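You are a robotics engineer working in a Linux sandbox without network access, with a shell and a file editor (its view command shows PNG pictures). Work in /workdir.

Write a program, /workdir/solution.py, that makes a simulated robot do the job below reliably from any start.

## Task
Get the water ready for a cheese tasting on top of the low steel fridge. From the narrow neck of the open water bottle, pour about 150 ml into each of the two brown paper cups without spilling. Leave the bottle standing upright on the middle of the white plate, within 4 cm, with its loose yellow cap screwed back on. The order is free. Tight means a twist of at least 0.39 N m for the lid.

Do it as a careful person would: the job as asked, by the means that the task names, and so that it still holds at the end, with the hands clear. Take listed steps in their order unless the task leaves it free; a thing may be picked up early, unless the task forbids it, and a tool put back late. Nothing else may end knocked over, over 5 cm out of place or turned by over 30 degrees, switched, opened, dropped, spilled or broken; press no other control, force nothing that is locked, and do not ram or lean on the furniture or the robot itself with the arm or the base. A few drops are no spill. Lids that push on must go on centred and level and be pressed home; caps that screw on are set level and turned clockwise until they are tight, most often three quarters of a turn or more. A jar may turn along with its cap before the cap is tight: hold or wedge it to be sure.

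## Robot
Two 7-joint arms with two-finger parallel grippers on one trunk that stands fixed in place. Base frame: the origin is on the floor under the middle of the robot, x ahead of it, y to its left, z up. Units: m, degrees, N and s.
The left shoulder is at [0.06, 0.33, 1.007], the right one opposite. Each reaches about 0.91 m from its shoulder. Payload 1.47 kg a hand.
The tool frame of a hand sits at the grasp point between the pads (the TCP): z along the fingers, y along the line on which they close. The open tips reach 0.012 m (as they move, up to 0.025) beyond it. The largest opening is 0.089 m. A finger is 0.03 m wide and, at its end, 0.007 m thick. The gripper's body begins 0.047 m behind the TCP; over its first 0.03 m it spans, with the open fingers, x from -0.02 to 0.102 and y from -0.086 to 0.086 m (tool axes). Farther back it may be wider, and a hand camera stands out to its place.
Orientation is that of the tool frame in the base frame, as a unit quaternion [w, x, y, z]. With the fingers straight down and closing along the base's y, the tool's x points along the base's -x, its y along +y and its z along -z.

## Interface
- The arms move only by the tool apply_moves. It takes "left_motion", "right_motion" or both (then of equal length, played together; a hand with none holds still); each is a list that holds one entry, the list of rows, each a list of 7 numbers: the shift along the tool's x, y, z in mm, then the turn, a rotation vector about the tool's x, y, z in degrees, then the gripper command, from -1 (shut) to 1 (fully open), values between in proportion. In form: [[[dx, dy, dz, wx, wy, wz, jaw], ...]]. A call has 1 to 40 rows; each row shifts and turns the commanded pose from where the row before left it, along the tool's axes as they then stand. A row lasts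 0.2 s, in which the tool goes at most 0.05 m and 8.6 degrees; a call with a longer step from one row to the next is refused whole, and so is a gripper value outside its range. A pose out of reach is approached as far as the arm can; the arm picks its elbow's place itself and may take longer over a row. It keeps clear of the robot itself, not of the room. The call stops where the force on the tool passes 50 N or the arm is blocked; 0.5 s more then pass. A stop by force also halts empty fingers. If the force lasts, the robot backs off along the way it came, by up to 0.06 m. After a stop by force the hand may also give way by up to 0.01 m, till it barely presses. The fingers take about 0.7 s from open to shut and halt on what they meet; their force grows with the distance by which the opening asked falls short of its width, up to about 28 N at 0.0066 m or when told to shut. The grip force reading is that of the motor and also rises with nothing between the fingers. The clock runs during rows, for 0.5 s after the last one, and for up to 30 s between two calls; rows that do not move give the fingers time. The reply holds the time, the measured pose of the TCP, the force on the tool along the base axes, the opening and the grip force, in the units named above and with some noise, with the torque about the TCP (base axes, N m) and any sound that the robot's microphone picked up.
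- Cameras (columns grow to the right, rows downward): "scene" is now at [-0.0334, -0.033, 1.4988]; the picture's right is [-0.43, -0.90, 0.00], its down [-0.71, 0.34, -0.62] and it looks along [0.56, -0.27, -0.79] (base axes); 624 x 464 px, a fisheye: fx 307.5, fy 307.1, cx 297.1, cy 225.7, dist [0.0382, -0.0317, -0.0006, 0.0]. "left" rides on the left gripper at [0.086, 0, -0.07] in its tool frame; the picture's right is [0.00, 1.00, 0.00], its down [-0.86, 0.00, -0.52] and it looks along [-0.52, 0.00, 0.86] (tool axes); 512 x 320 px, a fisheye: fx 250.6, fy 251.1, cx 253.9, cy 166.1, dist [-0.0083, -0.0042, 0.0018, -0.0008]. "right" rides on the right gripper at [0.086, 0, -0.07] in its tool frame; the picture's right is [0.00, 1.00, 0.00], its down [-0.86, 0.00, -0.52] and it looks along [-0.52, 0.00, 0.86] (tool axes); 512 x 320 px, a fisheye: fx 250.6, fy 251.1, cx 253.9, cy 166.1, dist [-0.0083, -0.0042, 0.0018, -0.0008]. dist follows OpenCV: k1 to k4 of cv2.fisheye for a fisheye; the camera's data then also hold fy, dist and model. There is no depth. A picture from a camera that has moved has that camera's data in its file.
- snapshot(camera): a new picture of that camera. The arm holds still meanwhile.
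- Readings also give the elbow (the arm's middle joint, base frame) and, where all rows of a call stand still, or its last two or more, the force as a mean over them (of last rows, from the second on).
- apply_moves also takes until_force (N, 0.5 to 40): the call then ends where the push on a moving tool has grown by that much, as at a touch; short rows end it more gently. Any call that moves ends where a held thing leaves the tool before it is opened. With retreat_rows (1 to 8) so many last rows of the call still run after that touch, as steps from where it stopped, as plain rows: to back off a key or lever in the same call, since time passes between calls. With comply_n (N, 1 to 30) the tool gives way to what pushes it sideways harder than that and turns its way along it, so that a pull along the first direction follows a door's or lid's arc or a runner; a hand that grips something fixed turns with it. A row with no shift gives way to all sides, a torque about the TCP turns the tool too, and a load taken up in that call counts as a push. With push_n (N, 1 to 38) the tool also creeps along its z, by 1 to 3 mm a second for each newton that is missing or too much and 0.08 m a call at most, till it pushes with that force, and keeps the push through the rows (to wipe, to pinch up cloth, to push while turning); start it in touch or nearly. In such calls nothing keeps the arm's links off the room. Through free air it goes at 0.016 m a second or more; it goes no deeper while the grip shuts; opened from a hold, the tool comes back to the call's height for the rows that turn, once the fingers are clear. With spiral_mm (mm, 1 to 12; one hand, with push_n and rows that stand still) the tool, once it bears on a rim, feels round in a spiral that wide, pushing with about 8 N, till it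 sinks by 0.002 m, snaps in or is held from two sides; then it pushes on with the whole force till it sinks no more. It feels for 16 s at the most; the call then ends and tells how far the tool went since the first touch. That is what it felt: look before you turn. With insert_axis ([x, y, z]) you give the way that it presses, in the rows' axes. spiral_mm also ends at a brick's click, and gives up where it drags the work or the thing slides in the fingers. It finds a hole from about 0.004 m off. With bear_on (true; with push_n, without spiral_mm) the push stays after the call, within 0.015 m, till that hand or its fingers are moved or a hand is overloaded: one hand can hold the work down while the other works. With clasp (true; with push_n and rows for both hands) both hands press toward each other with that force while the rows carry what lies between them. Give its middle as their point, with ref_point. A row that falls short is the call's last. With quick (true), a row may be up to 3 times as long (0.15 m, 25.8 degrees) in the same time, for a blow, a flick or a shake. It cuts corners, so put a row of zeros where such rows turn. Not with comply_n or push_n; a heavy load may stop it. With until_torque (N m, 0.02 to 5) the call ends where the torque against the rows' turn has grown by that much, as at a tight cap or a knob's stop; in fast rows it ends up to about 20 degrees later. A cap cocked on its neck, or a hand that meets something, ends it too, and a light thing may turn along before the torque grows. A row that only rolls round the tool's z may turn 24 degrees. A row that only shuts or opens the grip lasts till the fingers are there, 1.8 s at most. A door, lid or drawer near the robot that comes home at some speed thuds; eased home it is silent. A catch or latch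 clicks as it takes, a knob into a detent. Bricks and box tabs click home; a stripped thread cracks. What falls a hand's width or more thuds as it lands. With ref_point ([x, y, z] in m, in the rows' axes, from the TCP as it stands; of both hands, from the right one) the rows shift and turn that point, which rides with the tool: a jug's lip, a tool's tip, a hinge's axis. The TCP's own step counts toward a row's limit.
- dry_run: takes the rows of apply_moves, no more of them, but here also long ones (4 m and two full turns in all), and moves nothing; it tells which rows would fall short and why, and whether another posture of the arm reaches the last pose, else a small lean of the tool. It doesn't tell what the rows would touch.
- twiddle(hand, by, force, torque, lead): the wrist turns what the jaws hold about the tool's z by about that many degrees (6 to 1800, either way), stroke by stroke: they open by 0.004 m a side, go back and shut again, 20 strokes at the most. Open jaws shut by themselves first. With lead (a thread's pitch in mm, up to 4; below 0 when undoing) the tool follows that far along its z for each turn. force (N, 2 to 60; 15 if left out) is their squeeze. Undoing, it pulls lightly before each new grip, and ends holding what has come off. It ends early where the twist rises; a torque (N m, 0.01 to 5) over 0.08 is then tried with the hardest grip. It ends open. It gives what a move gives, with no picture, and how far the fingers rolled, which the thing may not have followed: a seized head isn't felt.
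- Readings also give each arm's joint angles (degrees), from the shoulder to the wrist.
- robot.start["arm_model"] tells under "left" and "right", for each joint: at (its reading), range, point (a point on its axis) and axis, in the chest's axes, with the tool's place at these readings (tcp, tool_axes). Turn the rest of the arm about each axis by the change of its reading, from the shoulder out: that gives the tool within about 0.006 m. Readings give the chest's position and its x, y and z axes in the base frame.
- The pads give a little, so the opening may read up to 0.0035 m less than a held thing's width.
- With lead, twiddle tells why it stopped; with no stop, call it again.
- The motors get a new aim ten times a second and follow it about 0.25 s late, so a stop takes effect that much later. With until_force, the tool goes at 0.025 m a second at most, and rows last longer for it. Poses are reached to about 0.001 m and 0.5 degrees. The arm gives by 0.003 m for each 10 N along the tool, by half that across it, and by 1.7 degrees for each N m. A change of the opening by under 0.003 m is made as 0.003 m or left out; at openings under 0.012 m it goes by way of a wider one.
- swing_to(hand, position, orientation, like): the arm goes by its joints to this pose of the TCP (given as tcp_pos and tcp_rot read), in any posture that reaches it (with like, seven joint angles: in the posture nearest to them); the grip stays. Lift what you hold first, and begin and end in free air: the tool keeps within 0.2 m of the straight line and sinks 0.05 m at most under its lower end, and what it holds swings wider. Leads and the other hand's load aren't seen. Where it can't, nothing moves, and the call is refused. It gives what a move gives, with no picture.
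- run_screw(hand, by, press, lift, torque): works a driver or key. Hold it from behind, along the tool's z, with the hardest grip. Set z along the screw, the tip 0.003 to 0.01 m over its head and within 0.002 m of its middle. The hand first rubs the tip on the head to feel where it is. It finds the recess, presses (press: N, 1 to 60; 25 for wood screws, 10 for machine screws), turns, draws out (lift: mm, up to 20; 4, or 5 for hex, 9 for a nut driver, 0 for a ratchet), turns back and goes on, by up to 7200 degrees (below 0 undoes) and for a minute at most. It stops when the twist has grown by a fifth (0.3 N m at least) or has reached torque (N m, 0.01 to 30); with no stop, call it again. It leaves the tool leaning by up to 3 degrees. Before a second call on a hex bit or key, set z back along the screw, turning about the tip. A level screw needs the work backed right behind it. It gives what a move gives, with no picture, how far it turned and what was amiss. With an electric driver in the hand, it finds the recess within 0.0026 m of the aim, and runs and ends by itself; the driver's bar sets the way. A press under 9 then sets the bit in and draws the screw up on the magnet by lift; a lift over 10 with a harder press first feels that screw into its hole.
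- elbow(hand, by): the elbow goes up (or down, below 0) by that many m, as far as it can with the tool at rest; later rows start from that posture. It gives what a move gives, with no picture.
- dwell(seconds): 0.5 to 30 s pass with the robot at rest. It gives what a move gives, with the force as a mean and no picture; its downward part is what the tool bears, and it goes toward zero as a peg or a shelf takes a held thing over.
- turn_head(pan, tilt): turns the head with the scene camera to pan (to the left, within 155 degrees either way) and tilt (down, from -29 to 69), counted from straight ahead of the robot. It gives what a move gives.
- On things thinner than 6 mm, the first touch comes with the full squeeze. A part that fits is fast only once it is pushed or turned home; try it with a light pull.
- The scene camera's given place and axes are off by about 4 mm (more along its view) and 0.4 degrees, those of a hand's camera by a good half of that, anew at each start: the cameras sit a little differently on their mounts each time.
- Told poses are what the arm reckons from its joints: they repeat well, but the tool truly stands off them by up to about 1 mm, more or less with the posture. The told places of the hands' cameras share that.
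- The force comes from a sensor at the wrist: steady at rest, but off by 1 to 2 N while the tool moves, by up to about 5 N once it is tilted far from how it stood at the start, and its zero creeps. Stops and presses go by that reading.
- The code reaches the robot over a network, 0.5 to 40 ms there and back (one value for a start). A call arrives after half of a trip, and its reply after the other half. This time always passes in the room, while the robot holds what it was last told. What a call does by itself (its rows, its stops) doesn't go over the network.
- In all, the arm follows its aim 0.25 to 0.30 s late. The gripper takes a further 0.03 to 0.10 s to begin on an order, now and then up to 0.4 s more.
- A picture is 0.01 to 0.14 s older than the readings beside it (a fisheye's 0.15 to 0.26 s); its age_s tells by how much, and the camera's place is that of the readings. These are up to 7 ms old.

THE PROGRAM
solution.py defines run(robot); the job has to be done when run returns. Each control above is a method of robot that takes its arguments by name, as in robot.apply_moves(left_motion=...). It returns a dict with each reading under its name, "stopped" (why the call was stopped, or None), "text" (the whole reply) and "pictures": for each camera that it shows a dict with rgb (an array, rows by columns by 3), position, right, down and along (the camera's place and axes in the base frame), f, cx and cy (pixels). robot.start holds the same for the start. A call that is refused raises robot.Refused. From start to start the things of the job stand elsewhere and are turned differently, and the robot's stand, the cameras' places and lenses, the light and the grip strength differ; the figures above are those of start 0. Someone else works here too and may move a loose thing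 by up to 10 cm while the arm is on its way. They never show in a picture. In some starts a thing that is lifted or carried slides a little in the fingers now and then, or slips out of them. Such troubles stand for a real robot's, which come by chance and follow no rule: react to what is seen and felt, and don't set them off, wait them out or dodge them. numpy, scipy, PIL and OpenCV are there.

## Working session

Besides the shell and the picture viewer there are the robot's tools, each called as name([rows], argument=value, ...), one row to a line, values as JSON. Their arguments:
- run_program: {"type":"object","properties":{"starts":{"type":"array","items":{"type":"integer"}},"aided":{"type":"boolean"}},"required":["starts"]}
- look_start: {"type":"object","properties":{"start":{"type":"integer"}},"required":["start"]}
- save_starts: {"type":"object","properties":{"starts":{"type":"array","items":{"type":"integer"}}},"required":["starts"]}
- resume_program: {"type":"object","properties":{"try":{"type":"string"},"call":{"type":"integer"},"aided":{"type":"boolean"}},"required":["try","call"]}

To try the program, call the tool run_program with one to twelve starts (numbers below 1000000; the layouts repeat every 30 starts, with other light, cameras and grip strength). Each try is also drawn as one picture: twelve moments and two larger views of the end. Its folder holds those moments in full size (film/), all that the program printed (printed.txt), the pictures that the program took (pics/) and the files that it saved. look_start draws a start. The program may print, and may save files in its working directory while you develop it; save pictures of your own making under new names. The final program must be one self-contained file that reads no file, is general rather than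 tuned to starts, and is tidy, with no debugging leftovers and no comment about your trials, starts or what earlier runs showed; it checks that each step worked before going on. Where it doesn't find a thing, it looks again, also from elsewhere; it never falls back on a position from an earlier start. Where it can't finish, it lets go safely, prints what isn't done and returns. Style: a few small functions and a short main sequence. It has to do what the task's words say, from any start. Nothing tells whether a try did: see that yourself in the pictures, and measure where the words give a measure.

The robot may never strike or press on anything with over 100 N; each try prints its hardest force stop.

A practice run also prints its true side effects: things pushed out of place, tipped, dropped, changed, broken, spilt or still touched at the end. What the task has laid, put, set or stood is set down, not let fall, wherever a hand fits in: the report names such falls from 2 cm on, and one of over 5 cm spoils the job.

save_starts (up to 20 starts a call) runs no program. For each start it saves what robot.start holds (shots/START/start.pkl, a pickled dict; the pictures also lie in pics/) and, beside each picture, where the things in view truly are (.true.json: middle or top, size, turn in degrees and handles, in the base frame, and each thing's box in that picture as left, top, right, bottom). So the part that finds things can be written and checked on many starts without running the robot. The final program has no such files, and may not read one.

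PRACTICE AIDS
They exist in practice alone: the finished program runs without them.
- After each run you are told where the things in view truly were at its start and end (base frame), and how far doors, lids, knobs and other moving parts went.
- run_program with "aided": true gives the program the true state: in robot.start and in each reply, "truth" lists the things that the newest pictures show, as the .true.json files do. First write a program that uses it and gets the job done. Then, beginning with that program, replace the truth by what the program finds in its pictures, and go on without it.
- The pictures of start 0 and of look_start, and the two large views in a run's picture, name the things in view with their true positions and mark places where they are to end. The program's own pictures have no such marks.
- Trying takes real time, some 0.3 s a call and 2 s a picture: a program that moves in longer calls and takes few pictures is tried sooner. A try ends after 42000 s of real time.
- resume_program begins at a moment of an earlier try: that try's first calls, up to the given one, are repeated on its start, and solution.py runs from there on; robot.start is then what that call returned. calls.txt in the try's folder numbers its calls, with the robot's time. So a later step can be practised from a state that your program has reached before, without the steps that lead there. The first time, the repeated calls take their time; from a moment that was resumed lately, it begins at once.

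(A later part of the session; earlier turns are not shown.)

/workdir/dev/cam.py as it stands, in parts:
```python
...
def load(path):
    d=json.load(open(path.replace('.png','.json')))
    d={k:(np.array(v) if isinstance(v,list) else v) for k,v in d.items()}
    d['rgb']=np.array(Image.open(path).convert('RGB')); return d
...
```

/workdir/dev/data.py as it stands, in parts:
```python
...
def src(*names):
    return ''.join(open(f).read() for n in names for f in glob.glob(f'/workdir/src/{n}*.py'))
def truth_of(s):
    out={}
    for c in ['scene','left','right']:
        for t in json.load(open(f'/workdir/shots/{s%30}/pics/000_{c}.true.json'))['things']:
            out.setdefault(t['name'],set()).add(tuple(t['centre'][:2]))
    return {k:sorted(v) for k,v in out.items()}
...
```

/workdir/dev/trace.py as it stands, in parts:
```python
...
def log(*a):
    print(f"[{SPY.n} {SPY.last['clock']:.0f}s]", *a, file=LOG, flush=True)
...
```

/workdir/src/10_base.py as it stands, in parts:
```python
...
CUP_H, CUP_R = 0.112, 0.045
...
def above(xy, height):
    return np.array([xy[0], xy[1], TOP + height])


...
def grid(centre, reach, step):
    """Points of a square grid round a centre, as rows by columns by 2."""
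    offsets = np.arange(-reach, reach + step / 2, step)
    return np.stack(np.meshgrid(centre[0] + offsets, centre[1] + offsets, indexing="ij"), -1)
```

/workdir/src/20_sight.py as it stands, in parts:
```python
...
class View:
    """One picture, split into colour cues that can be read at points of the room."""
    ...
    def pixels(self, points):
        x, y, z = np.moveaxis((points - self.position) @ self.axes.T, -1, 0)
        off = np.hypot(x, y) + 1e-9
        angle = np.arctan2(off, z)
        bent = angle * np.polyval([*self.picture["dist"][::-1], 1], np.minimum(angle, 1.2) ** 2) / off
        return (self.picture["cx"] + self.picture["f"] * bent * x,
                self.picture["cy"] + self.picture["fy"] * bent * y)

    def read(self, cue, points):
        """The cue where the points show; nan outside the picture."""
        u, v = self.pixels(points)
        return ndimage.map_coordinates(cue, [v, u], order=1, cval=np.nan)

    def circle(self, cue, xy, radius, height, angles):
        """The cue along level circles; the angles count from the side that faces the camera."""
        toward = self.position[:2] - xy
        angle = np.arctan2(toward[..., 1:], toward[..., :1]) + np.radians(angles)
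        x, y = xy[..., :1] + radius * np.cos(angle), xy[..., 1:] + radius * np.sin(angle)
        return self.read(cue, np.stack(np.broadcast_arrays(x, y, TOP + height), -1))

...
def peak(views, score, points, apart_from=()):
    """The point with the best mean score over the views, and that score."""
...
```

```bash
cd /workdir && cat dev/lib0.py dev/tik.py dev/tlinks.py dev/tplan.py dev/data.py; nproc; free -g; ls runs dev
```

```text
import numpy as np, time, pickle
from scipy.spatial.transform import Rotation as Rot

def unit(v):
    v=np.asarray(v,float); return v/np.linalg.norm(v)
def rotv(v): return Rot.from_rotvec(v).as_matrix()
def quat2mat(q): return Rot.from_quat([q[1],q[2],q[3],q[0]]).as_matrix()
def mat2quat(R):
    x,y,z,w=Rot.from_matrix(R).as_quat(); return [float(w),float(x),float(y),float(z)]
def side_R(az,pitch=0.):
    az,pitch=np.radians([az,pitch])
    z=np.array([np.cos(az)*np.cos(pitch),np.sin(az)*np.cos(pitch),-np.sin(pitch)])
    y=np.array([np.sin(az),-np.cos(az),0.])
    return np.column_stack([np.cross(y,z),y,z])

class Arm:
    def __init__(s,start,side):
        m=start['arm_model'][side]
        C=np.array(start['chest axes']).T; c=np.array(start['chest position'])
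        s.at=np.radians(m['at']); s.lim=np.radians(m['range'])
        s.pt=np.array(m['point'])@C.T+c; s.ax=np.array(m['axis'])@C.T
        s.ax/=np.linalg.norm(s.ax,axis=1)[:,None]
        s.tcp=C@np.array(m['tcp'])+c; s.R=Rot.from_matrix(C@np.array(m['tool_axes']).T).as_matrix()
    def fk(s,q):
        R=np.eye(3); t=np.zeros(3); P=[];A=[]
        for i in range(7):
            P.append(R@s.pt[i]+t); A.append(R@s.ax[i])
            r=rotv(s.ax[i]*(q[i]-s.at[i]))
            t=t+R@(s.pt[i]-r@s.pt[i]); R=R@r
        return R@s.tcp+t,R@s.R,np.array(P),np.array(A)
    def ik(s,p,R,q,n=60,margin=0.08):
        q=q.copy()
        for _ in range(n):
            pp,RR,P,A=s.fk(q)
            e=np.r_[p-pp,0.25*Rot.from_matrix(R@RR.T).as_rotvec()]
            if np.linalg.norm(e)<3e-4: return q,True
            J=np.vstack([np.cross(A,pp-P).T,0.25*A.T])
            dq=J.T@np.linalg.solve(J@J.T+1e-4*np.eye(6),e)
            dq*=min(1,0.3/np.abs(dq).max())
            q=np.clip(q+dq,s.lim[:,0]+margin,s.lim[:,1]-margin)
        return q,False

class Bot:
    def __init__(s,robot):
        s.r=robot; s.last=robot.start
        s.jaw={'left':1.,'right':1.}
        s.cmd={h:s.pose(h) for h in ('left','right')}
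    def pose(s,h): return np.array(s.last[h+'_tcp_pos']),quat2mat(s.last[h+'_tcp_rot'])
    def q(s,h): return np.array(s.last[h+'_joint angles'])
    def call(s,name,**kw):
        t=time.time(); c=s.last['clock']; r=getattr(s.r,name)(**kw); s.last={**s.last,**r}
        for n in set(t['name'] for t in r.get('truth',[])): KNOWN[n]=[t for t in r['truth'] if t['name']==n]
        open('timing.txt','a').write(f"{name} {s.last['clock']:.1f} sim {s.last['clock']-c:.1f} real {time.time()-t:.1f}\n"); return s.last
    def rows(s,h,poses,jaw=None,step=0.03,turn=6.,ease=True):
        p,R=s.pose(h); out=[]
        j=s.jaw[h] if jaw is None else jaw
        for (p1,R1) in poses:
            w=Rot.from_matrix(R1@R.T).as_rotvec()
            n=int(np.ceil(max(np.linalg.norm(p1-p)/step,np.degrees(np.linalg.norm(w))/turn,1e-6)))
            p0,R0=p,R
            for k in range(1,n+1):
                pk=p0+(p1-p0)*k/n; Rk=rotv(w*k/n)@R0
                out.append([*(1000*R.T@(pk-p)),*np.degrees(Rot.from_matrix(R.T@Rk).as_rotvec()),j]); p,R=pk,Rk
        s.jaw[h]=j
        return [[float(x) for x in r] for r in out]
    def move(s,h,poses,jaw=None,step=0.03,turn=6.,**kw):
        rows=s.rows(h,poses,jaw,step,turn)
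        for i in range(0,len(rows),40):
            r=s.call('apply_moves',**{h+'_motion':[rows[i:i+40]]},**kw)
            if r['stopped']: print('STOPPED',r['stopped']); break
        p,R=s.pose(h); e=np.linalg.norm(p-poses[-1][0]); a=np.degrees(Rot.from_matrix(R@poses[-1][1].T).magnitude())
        if e>0.003 or a>1.5: print('short by',round(e,4),round(a,1))
        return r
    def grip(s,h,j,n=1):
        s.jaw[h]=j
        return s.call('apply_moves',**{h+'_motion':[[[0,0,0,0,0,0,j]]*n]})
    def snap(s,c):
        return s.call('snapshot',camera=c)['pictures'][c]
    def swing(s,h,p,R,like=None):
        kw={} if like is None else {'like':[float(x) for x in like]}
        return s.call('swing_to',hand=h,position=[float(x) for x in p],orientation=mat2quat(R),**kw)

EZ=np.array([0.,0.,1.])
KNOWN={}
def truth(r,name): return [t for t in r['truth'] if t['name']==name] or KNOWN.get(name)
def look_R(cam_dir,up=EZ):
    """tool axes whose camera looks along cam_dir"""
    a=unit(cam_dir); right=unit(np.cross(a,up)); down=np.cross(a,right)
    C=np.column_stack([right,down,a]); T=np.array([[0,1,0],[-0.857,0,-0.516],[-0.516,0,0.857]]).T
    return Rot.from_matrix(C@T.T).as_matrix()
def look_pose(cam,target,up=EZ):
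    R=look_R(np.array(target)-cam,up); return np.array(cam)-R@[0.086,0,-0.07],R
def pour_pose(cup,psi,az,theta,pitch,hg,clear=0.03,back=0.015):
    d=np.array([np.cos(np.radians(psi)),np.sin(np.radians(psi)),0]); th=np.radians(theta)
    R=rotv(np.cross(EZ,d)*th)@side_R(az,pitch)
    a=np.cos(th)*EZ+np.sin(th)*d; n=np.cos(th)*d-np.sin(th)*EZ
    drop=0.213*np.cos(th)+0.02*np.sin(th)
    z=max(0.982+clear,0.935+drop+0.07*np.clip((70-theta)/30,0,1))
    lip=np.array([cup[0],cup[1],z])-back*d
    return lip-0.0125*n-(0.213-hg)*a,R
def weigh(B,h,n=5):
    F=np.array([B.call('dwell',seconds=0.5)[h+'_contact_force']+B.last[h+'_moment'] for _ in range(n)])
    return F.mean(0).round(3),F[:,2].std().round(3)
def jiggle(B,h,n,still=3):
    out=[]
    for k in range(n):
        j=B.jaw[h]; s=2.0 if k%2==0 else -2.0
        r=B.call('apply_moves',**{h+'_motion':[[[s,0,0,0,0,0,j]]+[[0,0,0,0,0,0,j]]*still]})
        out.append(r[h+'_contact_force'][2])
    return np.array(out)

def extra(r):
    return [l for l in r['text'].split('\n') if not l.startswith(('left_','right_','chest','head','clock'))]
def st(B,h):
    r=B.last; return (r['clock'],r[h+'_tcp_pos'],r[h+'_contact_force'],r[h+'_moment'],r[h+'_grip_width'],r[h+'_finger_force'],r[h+'_joint angles'],r['stopped'],extra(r))
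import sys; sys.path.insert(0,'dev')
from data import *
from lib0 import Arm,quat2mat
exec(src('10'))
np.set_printoptions(precision=0,suppress=True,linewidth=200)
def P(r,h): return Pose(r[h+'_tcp_pos'],quat2mat(r[h+'_tcp_rot']))
def follow(A,q,poses,W=np.ones(7),k0=0,lam=1e-4,wo=0.25):
    p,R,_,_=A.fk(q); cur=Pose(p,R); mid=A.lim.mean(1); half=(A.lim[:,1]-A.lim[:,0])/2
    for g in poses:
        m,d=cur.gap(g); n=int(max(m/0.01,d/2))+1
        for k in range(1,n+1):
            t=cur.toward(g,k/n)
            for it in range(3):
                pp,RR,Pt,Ax=A.fk(q); e=np.r_[t.position-pp,wo*turn_between(RR,t.axes)]
                J=np.vstack([np.cross(Ax,pp-Pt).T,wo*Ax.T])*W
                Ji=J.T@np.linalg.inv(J@J.T+lam*np.eye(6))
                q=q+W*(Ji@e+(np.eye(7)-Ji@J)@(-k0*(q-mid)/half))
                q=np.clip(q,A.lim[:,0],A.lim[:,1])
        cur=g
    return q
if __name__=='__main__':
  for s in (4,0,7,23):
    V=pickle.load(open(f'runs/013_start{s}/views.pkl','rb')); A=Arm(pickle.load(open(f'shots/{s}/start.pkl','rb')),'right')
    for i in (3,4,6,7):
        a,b=V[i][2],V[i+1][2]
        print(s,i,np.array(a['right_joint angles']),'->',np.array(b['right_joint angles']),[np.degrees(follow(A,np.radians(a['right_joint angles']),[P(b,'right')],k0=k))-b['right_joint angles'] for k in (0,0.003)])
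import sys; sys.path.insert(0,'dev')
from data import *
from lib0 import Arm,quat2mat
exec(src('10','20'))
def spheres(A,q,side):
    p,R,P,Ax=A.fk(np.radians(q)); w=P[5]; y=Ax[5]; f=Ax[4]*np.sign(Ax[4]@(w-P[3])); z=R[:,2]
    S=[(w+0.0*y,0.045),(w-0.06*y,0.045),(w-0.06*y-0.06*f,0.04),(w-0.03*y-0.11*f,0.045),(w-0.16*f,0.048),(w-0.22*f,0.05)]
    S+=[(p-0.17*z,0.042),(p-0.23*z,0.045),((p-0.235*z+w)/2,0.05)]
    fg=0.0445
    for a,b,c,r in [(0, fg + 0.004, 0.004, 0.017), (0, fg + 0.016, -0.04, 0.026), (0, 0.04, -0.075, 0.03),(0, 0.016, -0.11, 0.04), (0.092, 0, -0.072, 0.024)]:
        S+=[(p+R@[a,b,c],r),(p+R@[a,-b,c],r)]
    return S
def draw(pic,r,start):
    v=View(pic); k=2; im=cv2.resize(pic['rgb'],None,fx=k,fy=k,interpolation=cv2.INTER_CUBIC)
    for side in ('left','right'):
        for j,(c,rad) in enumerate(spheres(Arm(start,side),r[side+'_joint angles'],side)):
            d=c-v.position; D=np.linalg.norm(d); d/=D
            if D<0.2: continue
            a=np.cross(d,UP); a/=np.linalg.norm(a); b=np.cross(d,a); t=np.linspace(0,6.3,30)[:,None]
            u=np.stack(v.pixels(c+rad/np.sqrt(1-(rad/D)**2)*(np.cos(t)*a+np.sin(t)*b)),1)
            cv2.polylines(im,[(u*k).astype(np.int32)],False,(255,0,0) if j<6 else (0,160,0),1)
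    return im
ims=[]
for s in (0,7,23):
    st=pickle.load(open(f'shots/{s}/start.pkl','rb'))
    V=pickle.load(open(f'runs/013_start{s}/views.pkl','rb')); n,c,r,p=[v for v in V if v[1]=='scene'][-1]
    ims.append(draw(p,r,st)[150:650,250:850])
for s in (2,9,23):
    st=pickle.load(open(f'shots/{s}/start.pkl','rb')); ims.append(cv2.resize(draw(st['pictures']['scene'],st,st),(600,500),interpolation=cv2.INTER_AREA))
Image.fromarray(np.vstack([np.hstack(ims[:3]),np.hstack(ims[3:])])).save('view/a.png')
import sys; sys.path.insert(0,'dev')
from data import *
exec(src('10','20','30','40'))
np.set_printoptions(precision=3,suppress=True,linewidth=200)
def best(hand,ways,pillars,front,opening,load=()):
    r=[]
    for bonus,poses,label in ways:
        slack=min(hand.slack(p) for p in poses)
        if slack>0.003:
            gap=min(room(balls(hand,p,opening,load),pillars,front) for p in poses)
            r.append((bonus*(gap>0)+min(gap,0.035)+0.5*min(slack,0.04)*(gap>0),round(gap*1000),round(slack*1000),tuple(np.round(label).astype(int).tolist())))
    return max(r)[1:] if r else None
for s,(P,f,cl,known,rd) in sorted(pickle.load(open('dev/scenes.pkl','rb')).items()):
    L=Hand(None,'left',rd); R=Hand(None,'right',rd); t0=time.time()
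    C=[(x,y,0.004,CLUTTER_H) for x,y in cl]; pil=lambda *k:np.array(C+[known[i] for i in k])
    b=P['water bottle']
    g=best(R,[(bo-0.001*p,[side_pose(b,0.118,az,p),side_pose(b,0.26,az,p,0.06)],(az,p)) for az,bo in azimuths(R,b,70,5) for p in (10,18)],pil(0,1,3,4),f,0.08)
    p=g[2][1]; ring=(RING_H-0.118)*(UP@axes(0,p)); out=[f'grasp {g}']
    for k,c in enumerate(P['cups']):
        w=best(R,[(bo-0.0002*abs(sd),[peering_pose(c,az,p,sd)]+[pouring_pose(c,az,p,sd,ring,t) for t in (68,80,100)],(az,sd)) for az,bo in azimuths(R,c,80,10) for sd in (-65,-50,-35,35,50,65)],pil(1-k,3,4),f,0.06,bottle_balls(p,0.118))
        out.append(f'pour {w}')
    c=P['lid']
    w=best(L,[(bo+0.0003*p,[cap_pose(c,h,az,p) for h in (0,0.05,0.12)],(az,p)) for az,bo in azimuths(L,c,90,10) for p in (90,75,60,50,40)],pil(0,1,4),f,0.05)
    out.append(f'cap {w}'); c=P['tasting plate']
    w=best(R,[(bo,[side_pose(c,0.127,az,10),side_pose(c,0.27,az,10),side_pose(c,0.129,az,0,0.008)],(az,)) for az,bo in azimuths(R,c,60,5)],pil(0,1),f,0.08)
    out.append(f'plate {w}')
    print(s,'  '.join(out),round(time.time()-t0,1))
import pickle,json,glob,re,time,sys
from PIL import Image
def src(*names):
    return ''.join(open(f).read() for n in names for f in glob.glob(f'/workdir/src/{n}*.py'))
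def truth_of(s):
    out={}
    for c in ['scene','left','right']:
        for t in json.load(open(f'/workdir/shots/{s%30}/pics/000_{c}.true.json'))['things']:
            out.setdefault(t['name'],set()).add(tuple(t['centre'][:2]))
    return {k:sorted(v) for k,v in out.items()}
def surveys():
    for f in sorted(glob.glob('/workdir/runs/*/survey.pkl')):
        yield int(re.search(r'start(\d+)',f).group(1)),pickle.load(open(f,'rb'))[0]
def starts():
    for s in range(30):
        d=pickle.load(open(f'/workdir/shots/{s}/start.pkl','rb')); yield s,[d['pictures'][c] for c in ('scene','left','right')]
def surveys2():
    for f in sorted(glob.glob('/workdir/runs/*/survey2.pkl')):
        yield (int(re.search(r'start(\d+)',f).group(1)),*pickle.load(open(f,'rb')))
2
               total        used        free      shared  buff/cache   available
Mem:               3           0           3           0           0           3
Swap:              0           0           0
dev:
build.sh
cam.py
data.py
dbg.py
e1.py
e2.py
e3.py
e4.py
e5.py
e6.py
e7.py
fitlev.py
fitlev2.py
lib0.py
mk.sh
scenes.pkl
sheet.py
t1.py
tb.py
tclose.py
tik.py
tlinks.py
top.py
tp.py
tplan.py
tq.py
trace.py

runs:
003_start1
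004_start1
005_start1
006_start1
007_start4
008_start4
009_start30
009_start31
009_start32
009_start35
009_start37
009_start41
009_start42
009_start43
009_start50
009_start51
009_start57
009_start59
010_start4
011_start4
012_start0
012_start1
012_start13
012_start15
012_start2
012_start20
012_start21
012_start23
012_start29
012_start3
012_start7
012_start8
013_start0
013_start23
013_start4
013_start7
```

```bash
cd /workdir && ls runs/013_start0 runs/013_start0/film | head -50; cat runs/013_start0/log.txt | cut -c1-330
```

```text
runs/013_start0:
calls.txt
film
film.png
log.txt
pics
printed.txt
solution.py
views.pkl

runs/013_start0/film:
00_0s.png
01_14s.png
02_25s.png
03_39s.png
04_63s.png
05_81s.png
06_103s.png
07_117s.png
08_145s.png
09_164s.png
10_188s.png
11_231s.png
[16 25s] find_things {'first cup': ([0.58, -0.382], 1.98), 'second cup': ([0.65, -0.13], 1.98), 'plate': ([0.524, 0.204], 1.67), 'cap': ([0.71, 0.02], 3.06), 'bottle': ([0.84, 0.02], 1.67)}
[17 25s] choose 10 az 6 room 0.028 slack 0.031
[19 32s] locate bottle [0.838 0.016] 0.89 guess [0.84 0.02] [([0.837, 0.019, 0.976], 0, 166.0)]
[21 33s] locate bottle [0.838 0.018] 1.0 guess [0.84 0.02] [([0.837, 0.019, 0.976], 0, 166.0)]
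[24 39s] close_on [0.8356, 0.0174, 0.9892] F [-0.8, 0.0, 1.7] w 0.0547 15.6 q [-122.  -74.  120.   69.   24.  -14.   37.]
[27 43s] take_bottle 367 [0.8365, 0.0166, 1.1387] F [0.0, 0.3, -3.9] w 0.0547 17.1 q [-125.  -59.  124.   64.   16.   -2.   30.]
[28 43s] ring_in_hand [ 5.9 -1.3 -2.5] 0.8 [([0.839, 0.017, 1.126], 0, 166.0)]
[29 43s] choose (np.float64(-5.7204094747209275), 10, -35) az -48 room 0.065 slack 0.214
[33 52s] locate first cup [ 0.578 -0.38 ] 0.38 guess [ 0.58  -0.382] [([0.661, -0.14, 0.926], 0, 105.0), ([0.581, -0.381, 0.926], 0, 124.0)]
[33 52s] water_in_cup 53 weighed -1
[33 52s] ring_in_hand [ 5.9 -1.6 -2.5] 0.84 [([0.523, -0.271, 1.092], 45, 161.0)]
[36 67s] pour 85 left 282
[39 71s] locate first cup [ 0.578 -0.38 ] 0.35 guess [ 0.58  -0.382] [([0.661, -0.14, 0.926], 0, 105.0), ([0.581, -0.381, 0.926], 0, 124.0)]
[39 71s] water_in_cup 109 weighed 88
[39 71s] ring_in_hand [ 5.6 -1.6 -2.5] 0.84 [([0.524, -0.273, 1.092], 45, 161.0)]
[41 81s] pour 41 left 241
[44 84s] locate first cup [ 0.578 -0.38 ] 0.38 guess [ 0.58  -0.382] [([0.661, -0.14, 0.926], 0, 105.0), ([0.581, -0.381, 0.926], 0, 124.0)]
[44 84s] water_in_cup 138 weighed 124
[44 84s] ring_in_hand [ 5.6 -1.6 -2.2] 0.84 [([0.525, -0.273, 1.092], 45, 161.0)]
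[46 92s] pour 12 left 229
[49 95s] locate first cup [ 0.578 -0.38 ] 0.39 guess [ 0.58  -0.382] [([0.661, -0.14, 0.926], 0, 105.0), ([0.581, -0.381, 0.926], 0, 124.0)]
[49 95s] water_in_cup 150 weighed 128
[51 98s] ring_in_hand [ 5.3 -1.1 -1.9] 0.83 [([0.532, -0.279, 1.126], 0, 154.0)]
[52 98s] choose (np.float64(18.71412612996175), 10, -35) az -23 room 0.146 slack 0.129
[56 106s] locate second cup [ 0.658 -0.14 ] 0.37 guess [ 0.65 -0.13] [([0.661, -0.14, 0.926], 0, 105.0), ([0.581, -0.381, 0.926], 0, 124.0)]
[56 106s] water_in_cup 44 weighed -1
[56 106s] ring_in_hand [ 5.3 -1.3 -2.5] 0.81 [([0.555, -0.054, 1.093], 45, -174.0)]
[59 121s] pour 85 left 144
[62 125s] locate second cup [ 0.658 -0.14 ] 0.34 guess [ 0.65 -0.13] [([0.661, -0.14, 0.926], 0, 105.0), ([0.581, -0.381, 0.926], 0, 124.0)]
[62 125s] water_in_cup 102 weighed 70
[62 125s] ring_in_hand [ 5.6 -1.4 -2.5] 0.81 [([0.555, -0.054, 1.092], 45, -174.0)]
[64 136s] pour 48 left 96
[67 140s] locate second cup [ 0.658 -0.14 ] 0.33 guess [ 0.65 -0.13] [([0.661, -0.14, 0.926], 0, 105.0), ([0.581, -0.381, 0.926], 0, 124.0)]
[67 140s] water_in_cup 147 weighed 124
[70 145s] choose 60 az -26 room 0.069 slack 0.078
[73 150s] locate cap [0.71  0.022] 0.74 guess [0.71 0.02] [([0.71, 0.02, 0.876], 0, -90.0)]
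[75 152s] locate cap [0.71 0.02] 0.93 guess [0.71 0.02] [([0.71, 0.02, 0.876], 0, -90.0)]
[77 153s] locate cap [0.71 0.02] 0.97 guess [0.71 0.02] [([0.71, 0.02, 0.876], 0, -90.0)]
[79 157s] close_on [0.7027, 0.0234, 0.9012] F [0.1, 0.0, -0.2] w 0.0315 23.9 q [  7.  35.  21.  94. -24.  24.  16.]
[81 164s] ring_in_hand [ 6.2 -1.4 -2.5] 0.82 [([0.402, -0.299, 1.128], 0, 170.0)]
[82 164s] choose [0.524 0.204] az 39 room 0.052 slack 0.179
[85 169s] locate plate [0.526 0.202] 0.76 guess [0.524 0.204] [([0.528, 0.202, 0.88], 0, 163.0)]
[87 174s] apply_moves ["stopped in row 12 (right hand): the force on the tool changed by as much as was asked; the commanded pose now lies on the row's line, as far along as the tool got"]
[88 175s] let_go [0.5249, 0.2039, 0.9953] F [0.2, 0.5, -0.4] w 0.0887 0.0 q [-83. -52. 121. 115.   4. -43.  41.] [([0.341, 0.332, 1.338], 15, -85.0)] [([0.527, 0.205, 0.983], 0, -161.0)]
[90 178s] close_on [0.5168, 0.1981, 0.9988] F [0.3, 0.0, -0.3] w 0.0543 22.9 q [-82. -60. 120. 115.  16. -53.  41.]
[91 178s] choose None az 35 room 0.036 slack 0.145
[93 182s] locate neck [0.526 0.208] 0.92 guess [0.524 0.204] [([0.527, 0.207, 0.983], 0, -160.0)]
[93 182s] locate cap [0.4892 0.1812] 0.75 guess [0.4912 0.1812] [([0.491, 0.181, 1.142], 0, -30.0)]
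[95 186s] apply_moves ["stopped in row 8 (left hand): the force on the tool changed by as much as was asked; the commanded pose now lies on the row's line, as far along as the tool got"]
[96 187s] let_go [0.5206, 0.2024, 1.1151] F [-0.1, -0.1, 0.1] w 0.0496 0.1 q [-43. -28.  56. 115.   1.  61.  48.] [([0.527, 0.207, 1.089], 0, -30.0)] [([0.527, 0.207, 0.983], 0, -160.0)]
[100 220s] twiddle ['fingers rolled: 276.0', 'strokes: 4', 'stopped: the twist at the wrist rose to the torque asked for']
[102 224s] screw_cap [([0.526, 0.205, 1.086], 0, 66.0)] [([0.525, 0.206, 0.983], 0, -157.0)]
[103 225s] let_go [0.517, 0.1978, 0.9987] F [0.0, 0.2, -0.6] w 0.0887 0.1 q [-82. -60. 120. 115.  16. -53.  41.] [([0.525, 0.206, 1.086], 0, 66.0)] [([0.525, 0.206, 0.983], 0, -157.0)]
[105 231s] end real 2720
```

```bash
cd /workdir && cat runs/013_start7/log.txt | cut -c1-300 | tail -40; python3 - <<'E'
import pickle,numpy as np
d=pickle.load(open('shots/0/start.pkl','rb'))
for s in ('left','right'):
    print(s); 
    for k,v in d['arm_model'][s].items(): print(k,v)
E
```

```text
[49 98s] water_in_cup 142 weighed 140
[51 100s] ring_in_hand [-1.9 -2.8 -0.7] 0.82 [([0.542, -0.166, 1.124], 2, -114.0)]
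[52 100s] choose (np.float64(32.17135504377588), 10, -35) az -10 room 0.161 slack 0.179
[56 108s] locate second cup [ 0.536 -0.032] 0.35 guess [ 0.54  -0.028] [([0.536, -0.03, 0.926], 0, -110.0), ([0.612, -0.256, 0.926], 0, -111.0)]
[56 108s] water_in_cup 52 weighed 3
[56 108s] ring_in_hand [-1.9 -3.1 -0.4] 0.79 [([0.427, 0.022, 1.094], 43, -93.0)]
[59 123s] pour 85 left 123
[62 127s] locate second cup [ 0.534 -0.032] 0.32 guess [ 0.54  -0.028] [([0.536, -0.03, 0.926], 0, -110.0), ([0.612, -0.256, 0.926], 0, -111.0)]
[62 127s] water_in_cup 107 weighed 88
[62 127s] ring_in_hand [-8.5 -2.8 -2.2] 0.76 [([0.427, 0.023, 1.093], 41, -96.0)]
[64 138s] pour 43 left 81
[67 142s] locate second cup [ 0.534 -0.032] 0.37 guess [ 0.54  -0.028] [([0.536, -0.03, 0.926], 0, -110.0), ([0.612, -0.256, 0.926], 0, -111.0)]
[67 142s] water_in_cup 116 weighed 81
[67 142s] ring_in_hand [-8.2 -2.8 -2.2] 0.77 [([0.427, 0.023, 1.093], 40, -96.0)]
[69 152s] pour 34 left 46
[72 156s] locate second cup [ 0.534 -0.032] 0.32 guess [ 0.54  -0.028] [([0.536, -0.03, 0.926], 0, -110.0), ([0.612, -0.256, 0.926], 0, -111.0)]
[72 156s] water_in_cup 149 weighed 86
[75 162s] choose 75 az -23 room 0.046 slack 0.062
[78 166s] locate cap [0.663 0.072] 0.77 guess [0.665 0.07 ] [([0.66, 0.07, 0.876], 0, -90.0)]
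[80 168s] locate cap [0.663 0.072] 0.86 guess [0.665 0.07 ] [([0.66, 0.07, 0.876], 0, -90.0)]
[82 169s] locate cap [0.663 0.072] 0.82 guess [0.665 0.07 ] [([0.66, 0.07, 0.876], 0, -90.0)]
[84 174s] close_on [0.6615, 0.0718, 0.9] F [0.4, -0.1, 0.3] w 0.0317 24.4 q [25. 29. -2. 94.  2. 42. -2.]
[86 180s] ring_in_hand [-8.2 -2.5 -2.2] 0.8 [([0.402, -0.299, 1.123], 6, -114.0)]
[87 180s] dry right hand would fall short: row 1, 3, 4 (row 1: the arm would meet the robot's body; short by 0.266 m and 17.0 degrees; another posture of the arm reaches the last pose)
[88 180s] dry right hand would fall short: row 1, 3, 4 (row 1: the arm would meet the robot's body; short by 0.312 m and 15.0 degrees; another posture of the arm reaches the last pose)
[89 180s] choose [0.51 0.27] az 33 room 0.036 slack 0.123
[92 186s] locate plate [0.542 0.416] 0.81 guess [0.54 0.42] [([0.535, 0.416, 0.88], 0, 5.0)]
[94 190s] apply_moves ["stopped in row 9 (right hand): the force on the tool changed by as much as was asked; the commanded pose now lies on the row's line, as far along as the tool got"]
[95 192s] let_go [0.511, 0.2701, 0.9916] F [-0.1, 0.8, 0.0] w 0.089 0.1 q [111.  83. -82.  84. 144.   5. -63.] [([0.342, 0.334, 1.339], 30, -86.0)] [([0.521, 0.276, 0.977], 0, -91.0)]
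[97 195s] close_on [0.5027, 0.2646, 0.9902] F [-0.4, 0.3, 0.4] w 0.0541 16.6 q [113. 102. -94.  85. 162.   5. -60.]
[98 195s] choose None az 12 room 0.034 slack 0.178
[100 198s] locate neck [0.52  0.278] 0.84 guess [0.51 0.27] [([0.521, 0.277, 0.977], 0, -91.0)]
[100 198s] locate cap [0.4729 0.2634] 0.6 guess [0.4709 0.2614] [([0.468, 0.261, 1.131], 2, -49.0)]
[102 201s] apply_moves ["stopped in row 5 (left hand): the force on the tool changed by as much as was asked; the commanded pose now lies on the row's line, as far along as the tool got"]
[103 202s] let_go [0.5177, 0.277, 1.1149] F [0.2, 0.4, 0.4] w 0.0496 0.0 q [  9. -14.  -0. 112.  -6.  69.  23.] [([0.514, 0.277, 1.083], 36, -50.0)] [([0.521, 0.277, 0.977], 0, -91.0)]
[107 242s] twiddle ['heard: thud', 'fingers rolled: 229.0', 'strokes: 5', 'stopped: the twist at the wrist rose to the torque asked for']
[109 246s] screw_cap [([0.622, 0.28, 0.876], 180, 148.0)] [([0.521, 0.278, 0.977], 0, -93.0)]
[110 248s] let_go [0.5029, 0.2643, 0.9905] F [0.2, 0.9, -0.1] w 0.089 0.1 q [113. 101. -94.  85. 162.   5. -60.] [([0.622, 0.28, 0.876], 180, 148.0)] [([0.521, 0.277, 0.976], 0, -93.0)]
[111 249s] apply_moves ["right hand out of reach, approached as far as the arm can: row 5 (row 5: the arm would meet the robot's body; short by 0.024 m and 0.0 degrees)"]
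[111 249s] end real 3068
left
at [50.05, -11.62, -11.8, 91.29, -2.39, 100.14, -141.91]
range [[-175.0, 175.0], [-116.0, 118.0], [-175.0, 175.0], [-3.0, 181.0], [-175.0, 175.0], [-95.0, 178.0], [-175.0, 175.0]]
point [[0.06, 0.33, 0.0], [0.06, 0.33, 0.0], [0.0221, 0.3752, 0.287], [0.0627, 0.3435, 0.2973], [0.3195, 0.1465, 0.4335], [0.3195, 0.1465, 0.4335], [0.3792, 0.0997, 0.3364]]
axis [[0.0, 0.0, -1.0], [0.7666, 0.6421, 0.0], [0.1293, -0.1544, -0.9795], [0.6218, 0.7821, -0.0412], [-0.7752, 0.6071, -0.175], [0.6166, 0.7873, -0.0001], [0.0009, -0.0006, 1.0]]
slides [False, False, False, False, False, False, False]
tcp [0.3791, 0.0998, 0.1866]
tool_axes [[-1.0, -0.0003, 0.0009], [-0.0003, 1.0, 0.0006], [-0.0009, 0.0006, -1.0]]
right
at [40.16, -12.44, 0.51, 69.3, 0.2, 123.19, -139.3]
range [[-175.0, 175.0], [-116.0, 118.0], [-175.0, 175.0], [-3.0, 181.0], [-175.0, 175.0], [-95.0, 178.0], [-175.0, 175.0]]
point [[0.06, -0.33, 0.0], [0.06, -0.33, 0.0], [0.0118, -0.3707, 0.2861], [0.0506, -0.3373, 0.2974], [0.2357, -0.1777, 0.5496], [0.2357, -0.1777, 0.5496], [0.2932, -0.128, 0.4525]]
axis [[0.0, 0.0, 1.0], [-0.6449, 0.7643, 0.0], [-0.1646, -0.1389, 0.9765], [-0.6516, 0.7586, -0.0019], [0.6345, 0.5464, 0.5466], [-0.653, 0.7574, 0.001], [-0.0014, 0.0001, -1.0]]
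slides [False, False, False, False, False, False, False]
tcp [0.293, -0.128, 0.3027]
tool_axes [[-1.0, -0.0013, 0.0014], [-0.0013, 1.0, 0.0001], [-0.0014, 0.0001, -1.0]]
```

View /workdir/runs/013_start0/film.png

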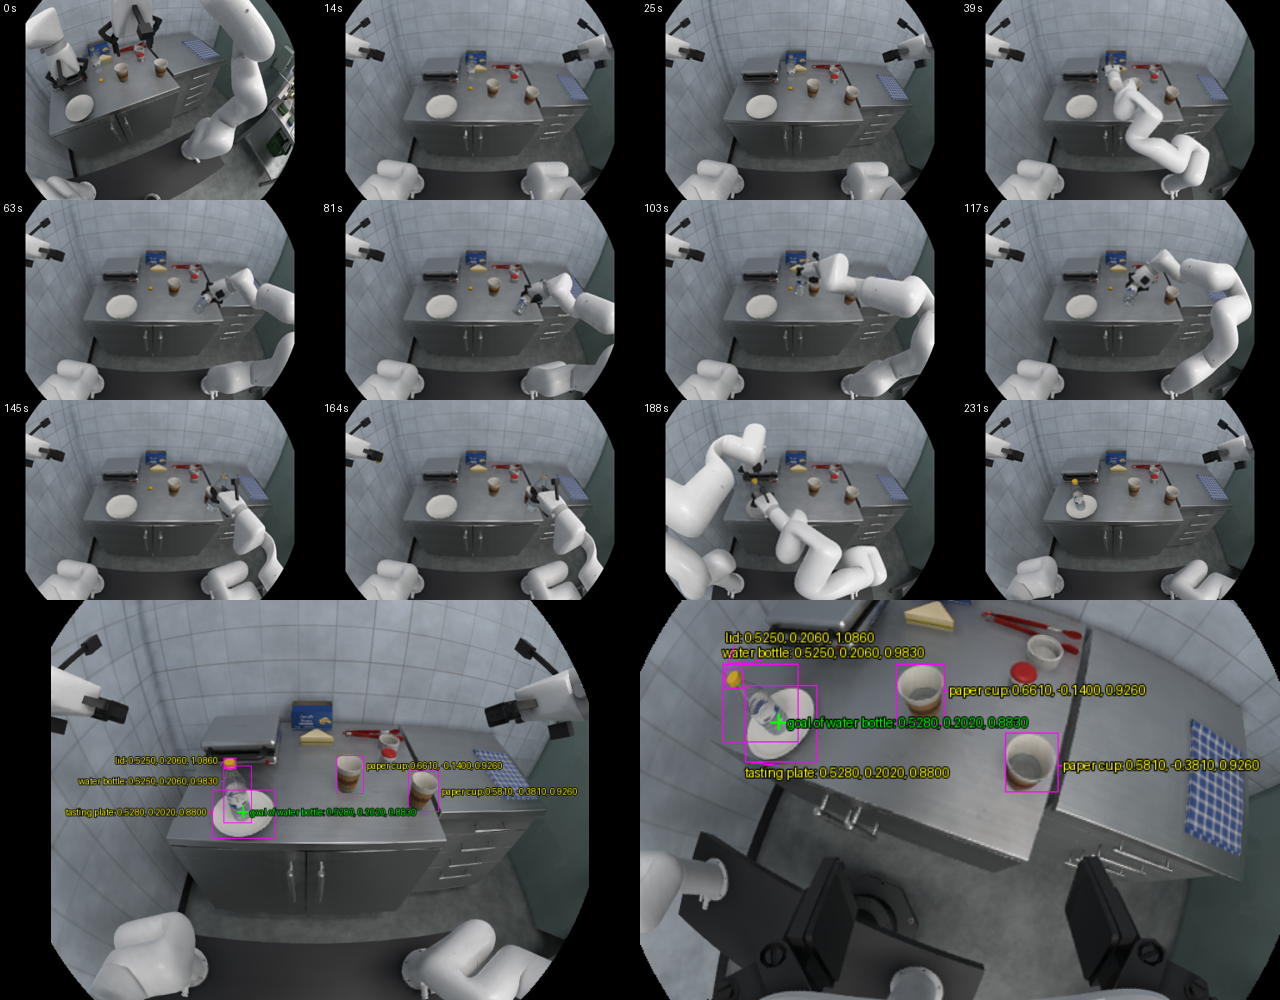

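```bash
cd /workdir && python3 - <<'E'
import sys; sys.path.insert(0,'dev')
from data import *
for s in range(30):
    t=truth_of(s)
    f=lambda k:' '.join('(%.2f,%.2f)'%p for p in t.get(k,[]))
    print(s,'B',f('water bottle'),'C',f('paper cup'),'L',f('lid'),'P',f('tasting plate'))
print(truth_of(0))
E
cat runs/013_start4/log.txt | cut -c1-250 | tail -12; tail -5 runs/013_start4/calls.txt | cut -c1-200; cat runs/013_start4/printed.txt | tail
```

```text
0 B (0.84,0.02) C (0.58,-0.38) (0.65,-0.13) L  P (0.53,0.20)
1 B (0.52,0.09) C (0.46,-0.28) (0.66,0.03) L  P (0.46,0.29)
2 B (0.52,0.10) C (0.54,-0.03) (0.84,0.04) L  P (0.57,0.41)
3 B (0.50,-0.03) C (0.52,-0.17) (0.67,-0.11) L  P (0.52,0.33)
4 B (0.47,0.03) C (0.48,-0.12) (0.69,-0.04) L  P (0.55,0.32)
5 B (0.46,-0.07) C (0.49,-0.32) (0.67,-0.12) L  P (0.56,0.11)
6 B (0.58,0.12) C (0.50,-0.03) (0.67,-0.09) L  P (0.53,0.28)
7 B (0.77,-0.01) C (0.54,-0.03) (0.61,-0.26) L  P (0.54,0.42)
8 B (0.68,-0.02) C (0.54,-0.09) (0.80,-0.12) L  P (0.53,0.24)
9 B (0.49,0.19) C (0.51,-0.33) (0.69,-0.08) L  P (0.55,0.37)
10 B (0.51,-0.08) C (0.53,-0.23) (0.69,-0.13) L  P (0.55,0.24)
11 B (0.59,0.05) C (0.51,-0.29) (0.57,-0.06) L  P (0.51,0.32)
12 B (0.43,-0.01) C (0.42,-0.13) (0.62,-0.36) L  P (0.48,0.24)
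13 B (0.69,0.03) C (0.71,-0.11) (0.73,-0.25) L  P (0.60,0.27)
14 B (0.56,0.12) C (0.53,-0.26) (0.64,-0.28) L  P (0.51,0.30)
15 B (0.67,-0.04) C (0.49,-0.20) (0.81,-0.17) L  P (0.53,0.34)
16 B (0.53,-0.08) C (0.47,-0.25) (0.70,-0.13) L  P (0.56,0.30)
17 B (0.55,-0.04) C (0.44,-0.08) (0.75,-0.08) L  P (0.59,0.37)
18 B (0.62,-0.07) C (0.54,-0.21) (0.74,-0.04) L  P (0.53,0.37)
19 B (0.59,-0.07) C (0.46,-0.36) (0.73,-0.05) L  P (0.53,0.30)
20 B (0.47,-0.06) C (0.53,-0.21) (0.60,0.03) L  P (0.58,0.20)
21 B (0.77,0.10) C (0.58,-0.33) (0.71,-0.09) L  P (0.53,0.29)
22 B (0.47,0.05) C (0.48,-0.06) (0.76,-0.13) L  P (0.46,0.30)
23 B (0.50,0.08) C (0.47,-0.18) (0.73,0.16) L  P (0.55,0.39)
24 B (0.47,0.15) C (0.56,-0.04) (0.62,-0.34) L  P (0.53,0.32)
25 B (0.48,0.10) C (0.51,-0.15) (0.68,-0.03) L  P (0.53,0.31)
26 B (0.42,0.03) C (0.43,-0.30) (0.58,-0.37) L  P (0.54,0.23)
27 B (0.50,-0.09) C (0.70,-0.11) (0.84,-0.18) L  P (0.54,0.34)
28 B (0.50,-0.19) C (0.53,-0.36) (0.62,-0.14) L  P (0.48,0.31)
29 B (0.81,0.08) C (0.56,-0.27) (0.84,-0.04) L  P (0.54,0.38)
{'water bottle': [(0.837, 0.019)], 'paper cup': [(0.581, -0.381), (0.649, -0.131)], 'tasting plate': [(0.528, 0.202)]}
[17 24s] choose 10 az -1 room 0.037 slack 0.248
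[19 31s] locate bottle [0.475 0.028] 0.97 guess [0.475 0.03 ] [([0.474, 0.03, 0.976], 0, 27.0)]
[21 34s] locate bottle [0.475 0.032] 0.75 guess [0.475 0.03 ] [([0.474, 0.03, 0.976], 0, 27.0)]
[24 39s] close_on [0.4741, 0.0315, 0.9896] F [0.4, -2.5, 2.3] w 0.0573 21.2 q [-43. -69.  84. 136. -55.   3. 126.]
[27 43s] take_bottle 390 [0.4749, 0.0323, 1.138] F [1.4, -0.7, -4.6] w 0.0569 20.4 q [-32. -47.  68. 130. -56.  17. 103.]
[28 43s] ring_in_hand [ 0.2 -0.4  2.6] 0.86 [([0.476, 0.032, 1.125], 0, 28.0)]
[29 43s] choose (np.float64(24.145541960421667), 10, -35) az -18 room 0.036 slack 0.066
[33 50s] locate first cup [ 0.692 -0.046] 0.45 guess [ 0.698 -0.044] [([0.691, -0.044, 0.926], 0, 35.0), ([0.479, -0.124, 0.926], 0, -31.0)]
[33 50s] water_in_cup 23 weighed 0
[33 50s] ring_in_hand [0.5 0.1 2.3] 0.8 [([0.594, 0.021, 1.092], 45, 59.0)]
[36 66s] pour RAISED Trouble('the right arm did not get to its place')
[36 66s] end real 793
32 50.2 s dwell
33 50.2 s snapshot
34 52.3 s apply_moves
35 61.2 s apply_moves
36 65.5 s apply_moves
    ~~~~^^^^^^^^^^^^^^^^^^^^^^^^^^^^^^^^^^^^^^^^^^^^^^^^^^^^^^^^^^^^^^^^^^^^^^^^^^^^^^^^^^^^^^^^^^^^^^^^^^^^^^^^^^^^
  File "solution.py", line 740, in f
    try: r = inner(*a, **k)
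             ~~~~~^^^^^^^^^
  File "solution.py", line 580, in pour
    hand.go(*map(pose_at, [*np.arange(ready, running[0], 1.2), *running, *(running[-1] - np.arange(2.5, 16, 2.5))]))
    ~~~~~~~^^^^^^^^^^^^^^^^^^^^^^^^^^^^^^^^^^^^^^^^^^^^^^^^^^^^^^^^^^^^^^^^^^^^^^^^^^^^^^^^^^^^^^^^^^^^^^^^^^^^^^^^^
  File "solution.py", line 317, in go
    raise Trouble(f"the {self.side} arm did not get to its place")
<run_path>.Trouble: the right arm did not get to its place
```

```bash
cd /workdir && python3 - <<'E'
import pickle,numpy as np
for s in (0,4,7,23):
    V=pickle.load(open(f'runs/013_start{s}/views.pkl','rb'))
    print('start',s)
    for n,c,r,p in V:
        if c!='scene': print(n,c,np.round(r[c+'_tcp_pos'],2),np.round(r[c+'_joint angles']).astype(int),np.round(r[c+'_elbow'],2))
    if s==4: break
E
```

```text
start 0
5 left [0.41 0.25 1.27] [  1 -59   4 141  27  40 -27] [-0.16  0.33  1.2 ]
7 left [0.41 0.1  1.27] [-15 -59  36 132  26  38   5] [-0.15  0.24  1.2 ]
9 left [0.33 0.34 1.36] [ -1 -50  -8 107  14  82 -25] [-0.13  0.34  1.23]
11 right [ 0.41 -0.25  1.27] [ -7 -60   8 140  35  43 -32] [-0.16 -0.3   1.2 ]
13 right [ 0.41 -0.1   1.27] [-21 -63  38 132  35  40  -2] [-0.15 -0.21  1.18]
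15 right [ 0.33 -0.34  1.36] [ -8 -49  -6 106  19  84 -29] [-0.12 -0.31  1.24]
19 right [0.78 0.02 1.14] [-111  -52  118   84   17   -8   29] [ 0.19 -0.12  1.17]
21 right [0.8  0.01 1.06] [-115  -61  121   83   20  -15   32] [ 0.21 -0.11  1.13]
28 right [0.84 0.02 1.14] [-125  -59  124   64   16   -2   30] [ 0.25 -0.14  1.13]
33 right [ 0.53 -0.28  1.1 ] [ -3 -32  10 146  25  18  13] [-0.05 -0.31  1.28]
39 right [ 0.53 -0.28  1.1 ] [ -2 -32   9 146  26  17  12] [-0.05 -0.32  1.28]
44 right [ 0.53 -0.28  1.1 ] [ -2 -31   8 145  25  18  13] [-0.05 -0.32  1.28]
49 right [ 0.53 -0.28  1.1 ] [ -2 -31   8 146  24  18  13] [-0.05 -0.32  1.28]
51 right [ 0.53 -0.28  1.14] [-29 -33  40 160  16 -30   9] [-0.04 -0.24  1.27]
56 right [ 0.56 -0.06  1.1 ] [ 22 -11   7 128  25  14   9] [ 0.06 -0.33  1.31]
62 right [ 0.56 -0.06  1.1 ] [ 21 -10   7 128  25  15  10] [ 0.06 -0.32  1.31]
67 right [ 0.56 -0.06  1.1 ] [ 21 -11   8 128  25  15   9] [ 0.05 -0.32  1.3 ]
73 left [0.7  0.02 1.06] [  5  27  28  80 -18  47  10] [0.23 0.29 1.25]
75 left [0.7  0.03 0.98] [  5  30  26  89 -20  35  12] [0.25 0.29 1.24]
77 left [0.7  0.02 0.93] [  7  33  22  92 -23  28  15] [0.26 0.29 1.23]
81 right [ 0.4  -0.3   1.14] [  8 -72 -18 180 -29  -8  11] [-0.2  -0.38  1.14]
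84 left [0.33 0.34 1.36] [ -2 -50  -7 106  14  83 -25] [-0.13  0.33  1.24]
93 left [0.48 0.18 1.17] [-39 -33  52 109   4  71  47] [-0.02  0.22  1.27]
start 4
5 left [0.41 0.25 1.27] [ -3 -59   6 140  32  41 -30] [-0.16  0.31  1.2 ]
7 left [0.41 0.1  1.27] [-19 -61  37 132  32  40   1] [-0.15  0.22  1.18]
9 left [0.33 0.34 1.36] [ -6 -50  -7 107  17  83 -28] [-0.13  0.32  1.24]
11 right [ 0.41 -0.25  1.27] [ -3 -59   6 141  32  41 -30] [-0.16 -0.31  1.2 ]
13 right [ 0.41 -0.1   1.27] [-18 -61  37 132  31  39   1] [-0.15 -0.23  1.18]
15 right [ 0.33 -0.34  1.36] [ -6 -49  -7 107  18  84 -28] [-0.13 -0.31  1.24]
19 right [0.42 0.03 1.14] [-25 -65  68 139 -12  15  71] [-0.15 -0.18  1.15]
21 right [0.44 0.03 1.06] [-30 -60  75 140 -46  12 108] [-0.13 -0.16  1.16]
28 right [0.47 0.03 1.14] [-32 -47  68 130 -56  17 103] [-0.09 -0.18  1.22]
33 right [0.6  0.02 1.1 ] [-111  -46   95   76  -95  -64  162] [ 0.18 -0.15  1.21]
```

```bash
cd /workdir && cat > dev/tw.py <<'E'
import sys; sys.path.insert(0,'dev')
from data import *
exec(src('10','20'))
rows=[]
for s in (0,7,23):
    V=pickle.load(open(f'runs/013_start{s}/views.pkl','rb')); L=open(f'runs/013_start{s}/log.txt').read()
    got=re.findall(r'\[(\d+) \d+s\] locate (first|second) cup \[ *([-\d.]+) +([-\d.]+) *\].*\n.*water_in_cup (\d+) weighed (-?\d+)',L)
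    print(s,[(g[1][0],g[4],g[5]) for g in got])
    sel=[g for i,g in enumerate(got) if i==0 or i==1 or i==len(got)-1 or got[i+1][1]!=g[1]]
    ims=[]
    for n,_,x,y,vis,w in sel[:4]:
        pic=[v for v in V if v[0]==int(n)][0][3]; v=View(pic); xy=locate=peak([v],near_rim_score,grid((float(x),float(y)),0.003,0.0005))[0]
        u0,v0=map(int,v.pixels(above(xy,0.09))); k=3; im=np.pad(pic['rgb'],((70,70),(70,70),(0,0)))[v0+10:v0+130,u0+15:u0+125]
        im=cv2.resize(im,None,fx=k,fy=k,interpolation=cv2.INTER_CUBIC)
        levels=np.arange(0.004,0.1,0.0005); radii=0.0279+0.111*levels; vol=np.cumsum(np.pi*radii**2*0.0005e6); j=np.abs(vol-int(vis)).argmin()
        for r,h,c in ((radii[j],levels[j],(255,0,0)),(CUP_R,CUP_H,(0,255,0))):
            t=np.linspace(0,6.28,17)[:,None]; P=np.stack(v.pixels(above(xy,h)+r*np.hstack([np.cos(t),np.sin(t),0*t])),1)
            for p in P: cv2.circle(im,tuple(((p-(u0-55,v0-60)+0.5)*k).astype(int).tolist()),1,c,-1)
        cv2.putText(im,f'{s}: {vis}/{w}',(5,15),0,0.5,(255,255,0),1); ims.append(im)
    rows.append(np.hstack(ims))
Image.fromarray(np.vstack(rows)).save('view/a.png')
E
python3 dev/tw.py; sed -n 1,60p dev/fitlev2.py
```

```text
0 [('f', '53', '-1'), ('f', '109', '88'), ('f', '138', '124'), ('f', '150', '128'), ('s', '44', '-1'), ('s', '102', '70'), ('s', '147', '124')]
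7 [('f', '49', '-1'), ('f', '106', '94'), ('f', '112', '102'), ('f', '142', '140'), ('s', '52', '3'), ('s', '107', '88'), ('s', '116', '81'), ('s', '149', '86')]
23 [('f', '39', '1'), ('f', '122', '111'), ('f', '149', '131'), ('s', '50', '-1'), ('s', '101', '63'), ('s', '149', '99')]
exec(open('dev/fitlev.py').read().split('rows=[]')[0])
from lib0 import side_R
def yellow(pic):
    f=pic['rgb'].astype(float)+3; return np.clip((np.minimum(f[...,0],f[...,1]*1.15)-f[...,2])/f.max(2),0,1)
rows=[]
for f in ['083','122','160','197','233','269','305']:
    pic=load(P+f+'_right.png'); ch,L=feat(pic); Y=gaussian_filter(yellow(pic),0.7)
    R=side_R(30,10); tcp=pic['position']-R@[0.086,0,-0.07]
    def ring(x):
        c=tcp+np.array(x[:3])/1000; d=pic['position']-c; m=(C@d)>0.0156
        X=c+C[m]*0.0156; e=np.array([0,0,1.])
        return -(at(Y,pic,X+e*0.0018)+at(Y,pic,X-e*0.0018)-at(Y,pic,X+e*0.003)-at(Y,pic,X-e*0.003)).mean()
    ys,xs=np.nonzero(Y[30:110,180:340]>0.35); r=rays(pic,np.stack([xs+180,ys+30],1))
    az=np.arctan2(r[:,1],r[:,0]); lo,hi=np.percentile(az,[0.3,99.7]); D=0.0156/np.sin((hi-lo)/2); m=(hi+lo)/2
    mid=np.abs(az-m)<0.05; el=np.median(r[mid,2]/np.hypot(r[mid,0],r[mid,1]))
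    c=pic['position']+[D*np.cos(m),D*np.sin(m),el*(D-0.0156)]
    base=c-[0,0,0.197]
    res=[]
    for z in np.arange(0.02,0.15,0.0005):
        for r in [0.030,0.0305,0.031,0.0315]:
            cc=base+[0,0,z]; far=(C@np.array([np.cos(m),np.sin(m),0]))>-0.2
            res.append((np.clip(step(pic,ch,cc,r),-.15,.15)[far].mean(),z,r))
    print(f,(c-tcp)*1000,round(D,4),[np.round(max(x for x in res if x[2]==r),4) for r in [0.030,0.0305,0.031,0.0315]])
    hs=np.arange(0.15,0.0,-0.0005); Cc=np.stack([np.cos(m+A-np.pi),np.sin(m+A-np.pi),0*A],1); X=base+Cc[None]*0.031+hs[:,None,None]*[0,0,1]
    rows.append(cv2.resize(sample(pic,X),None,fx=2,fy=2))
Image.fromarray(np.hstack(rows)).save('view/a.png')
```

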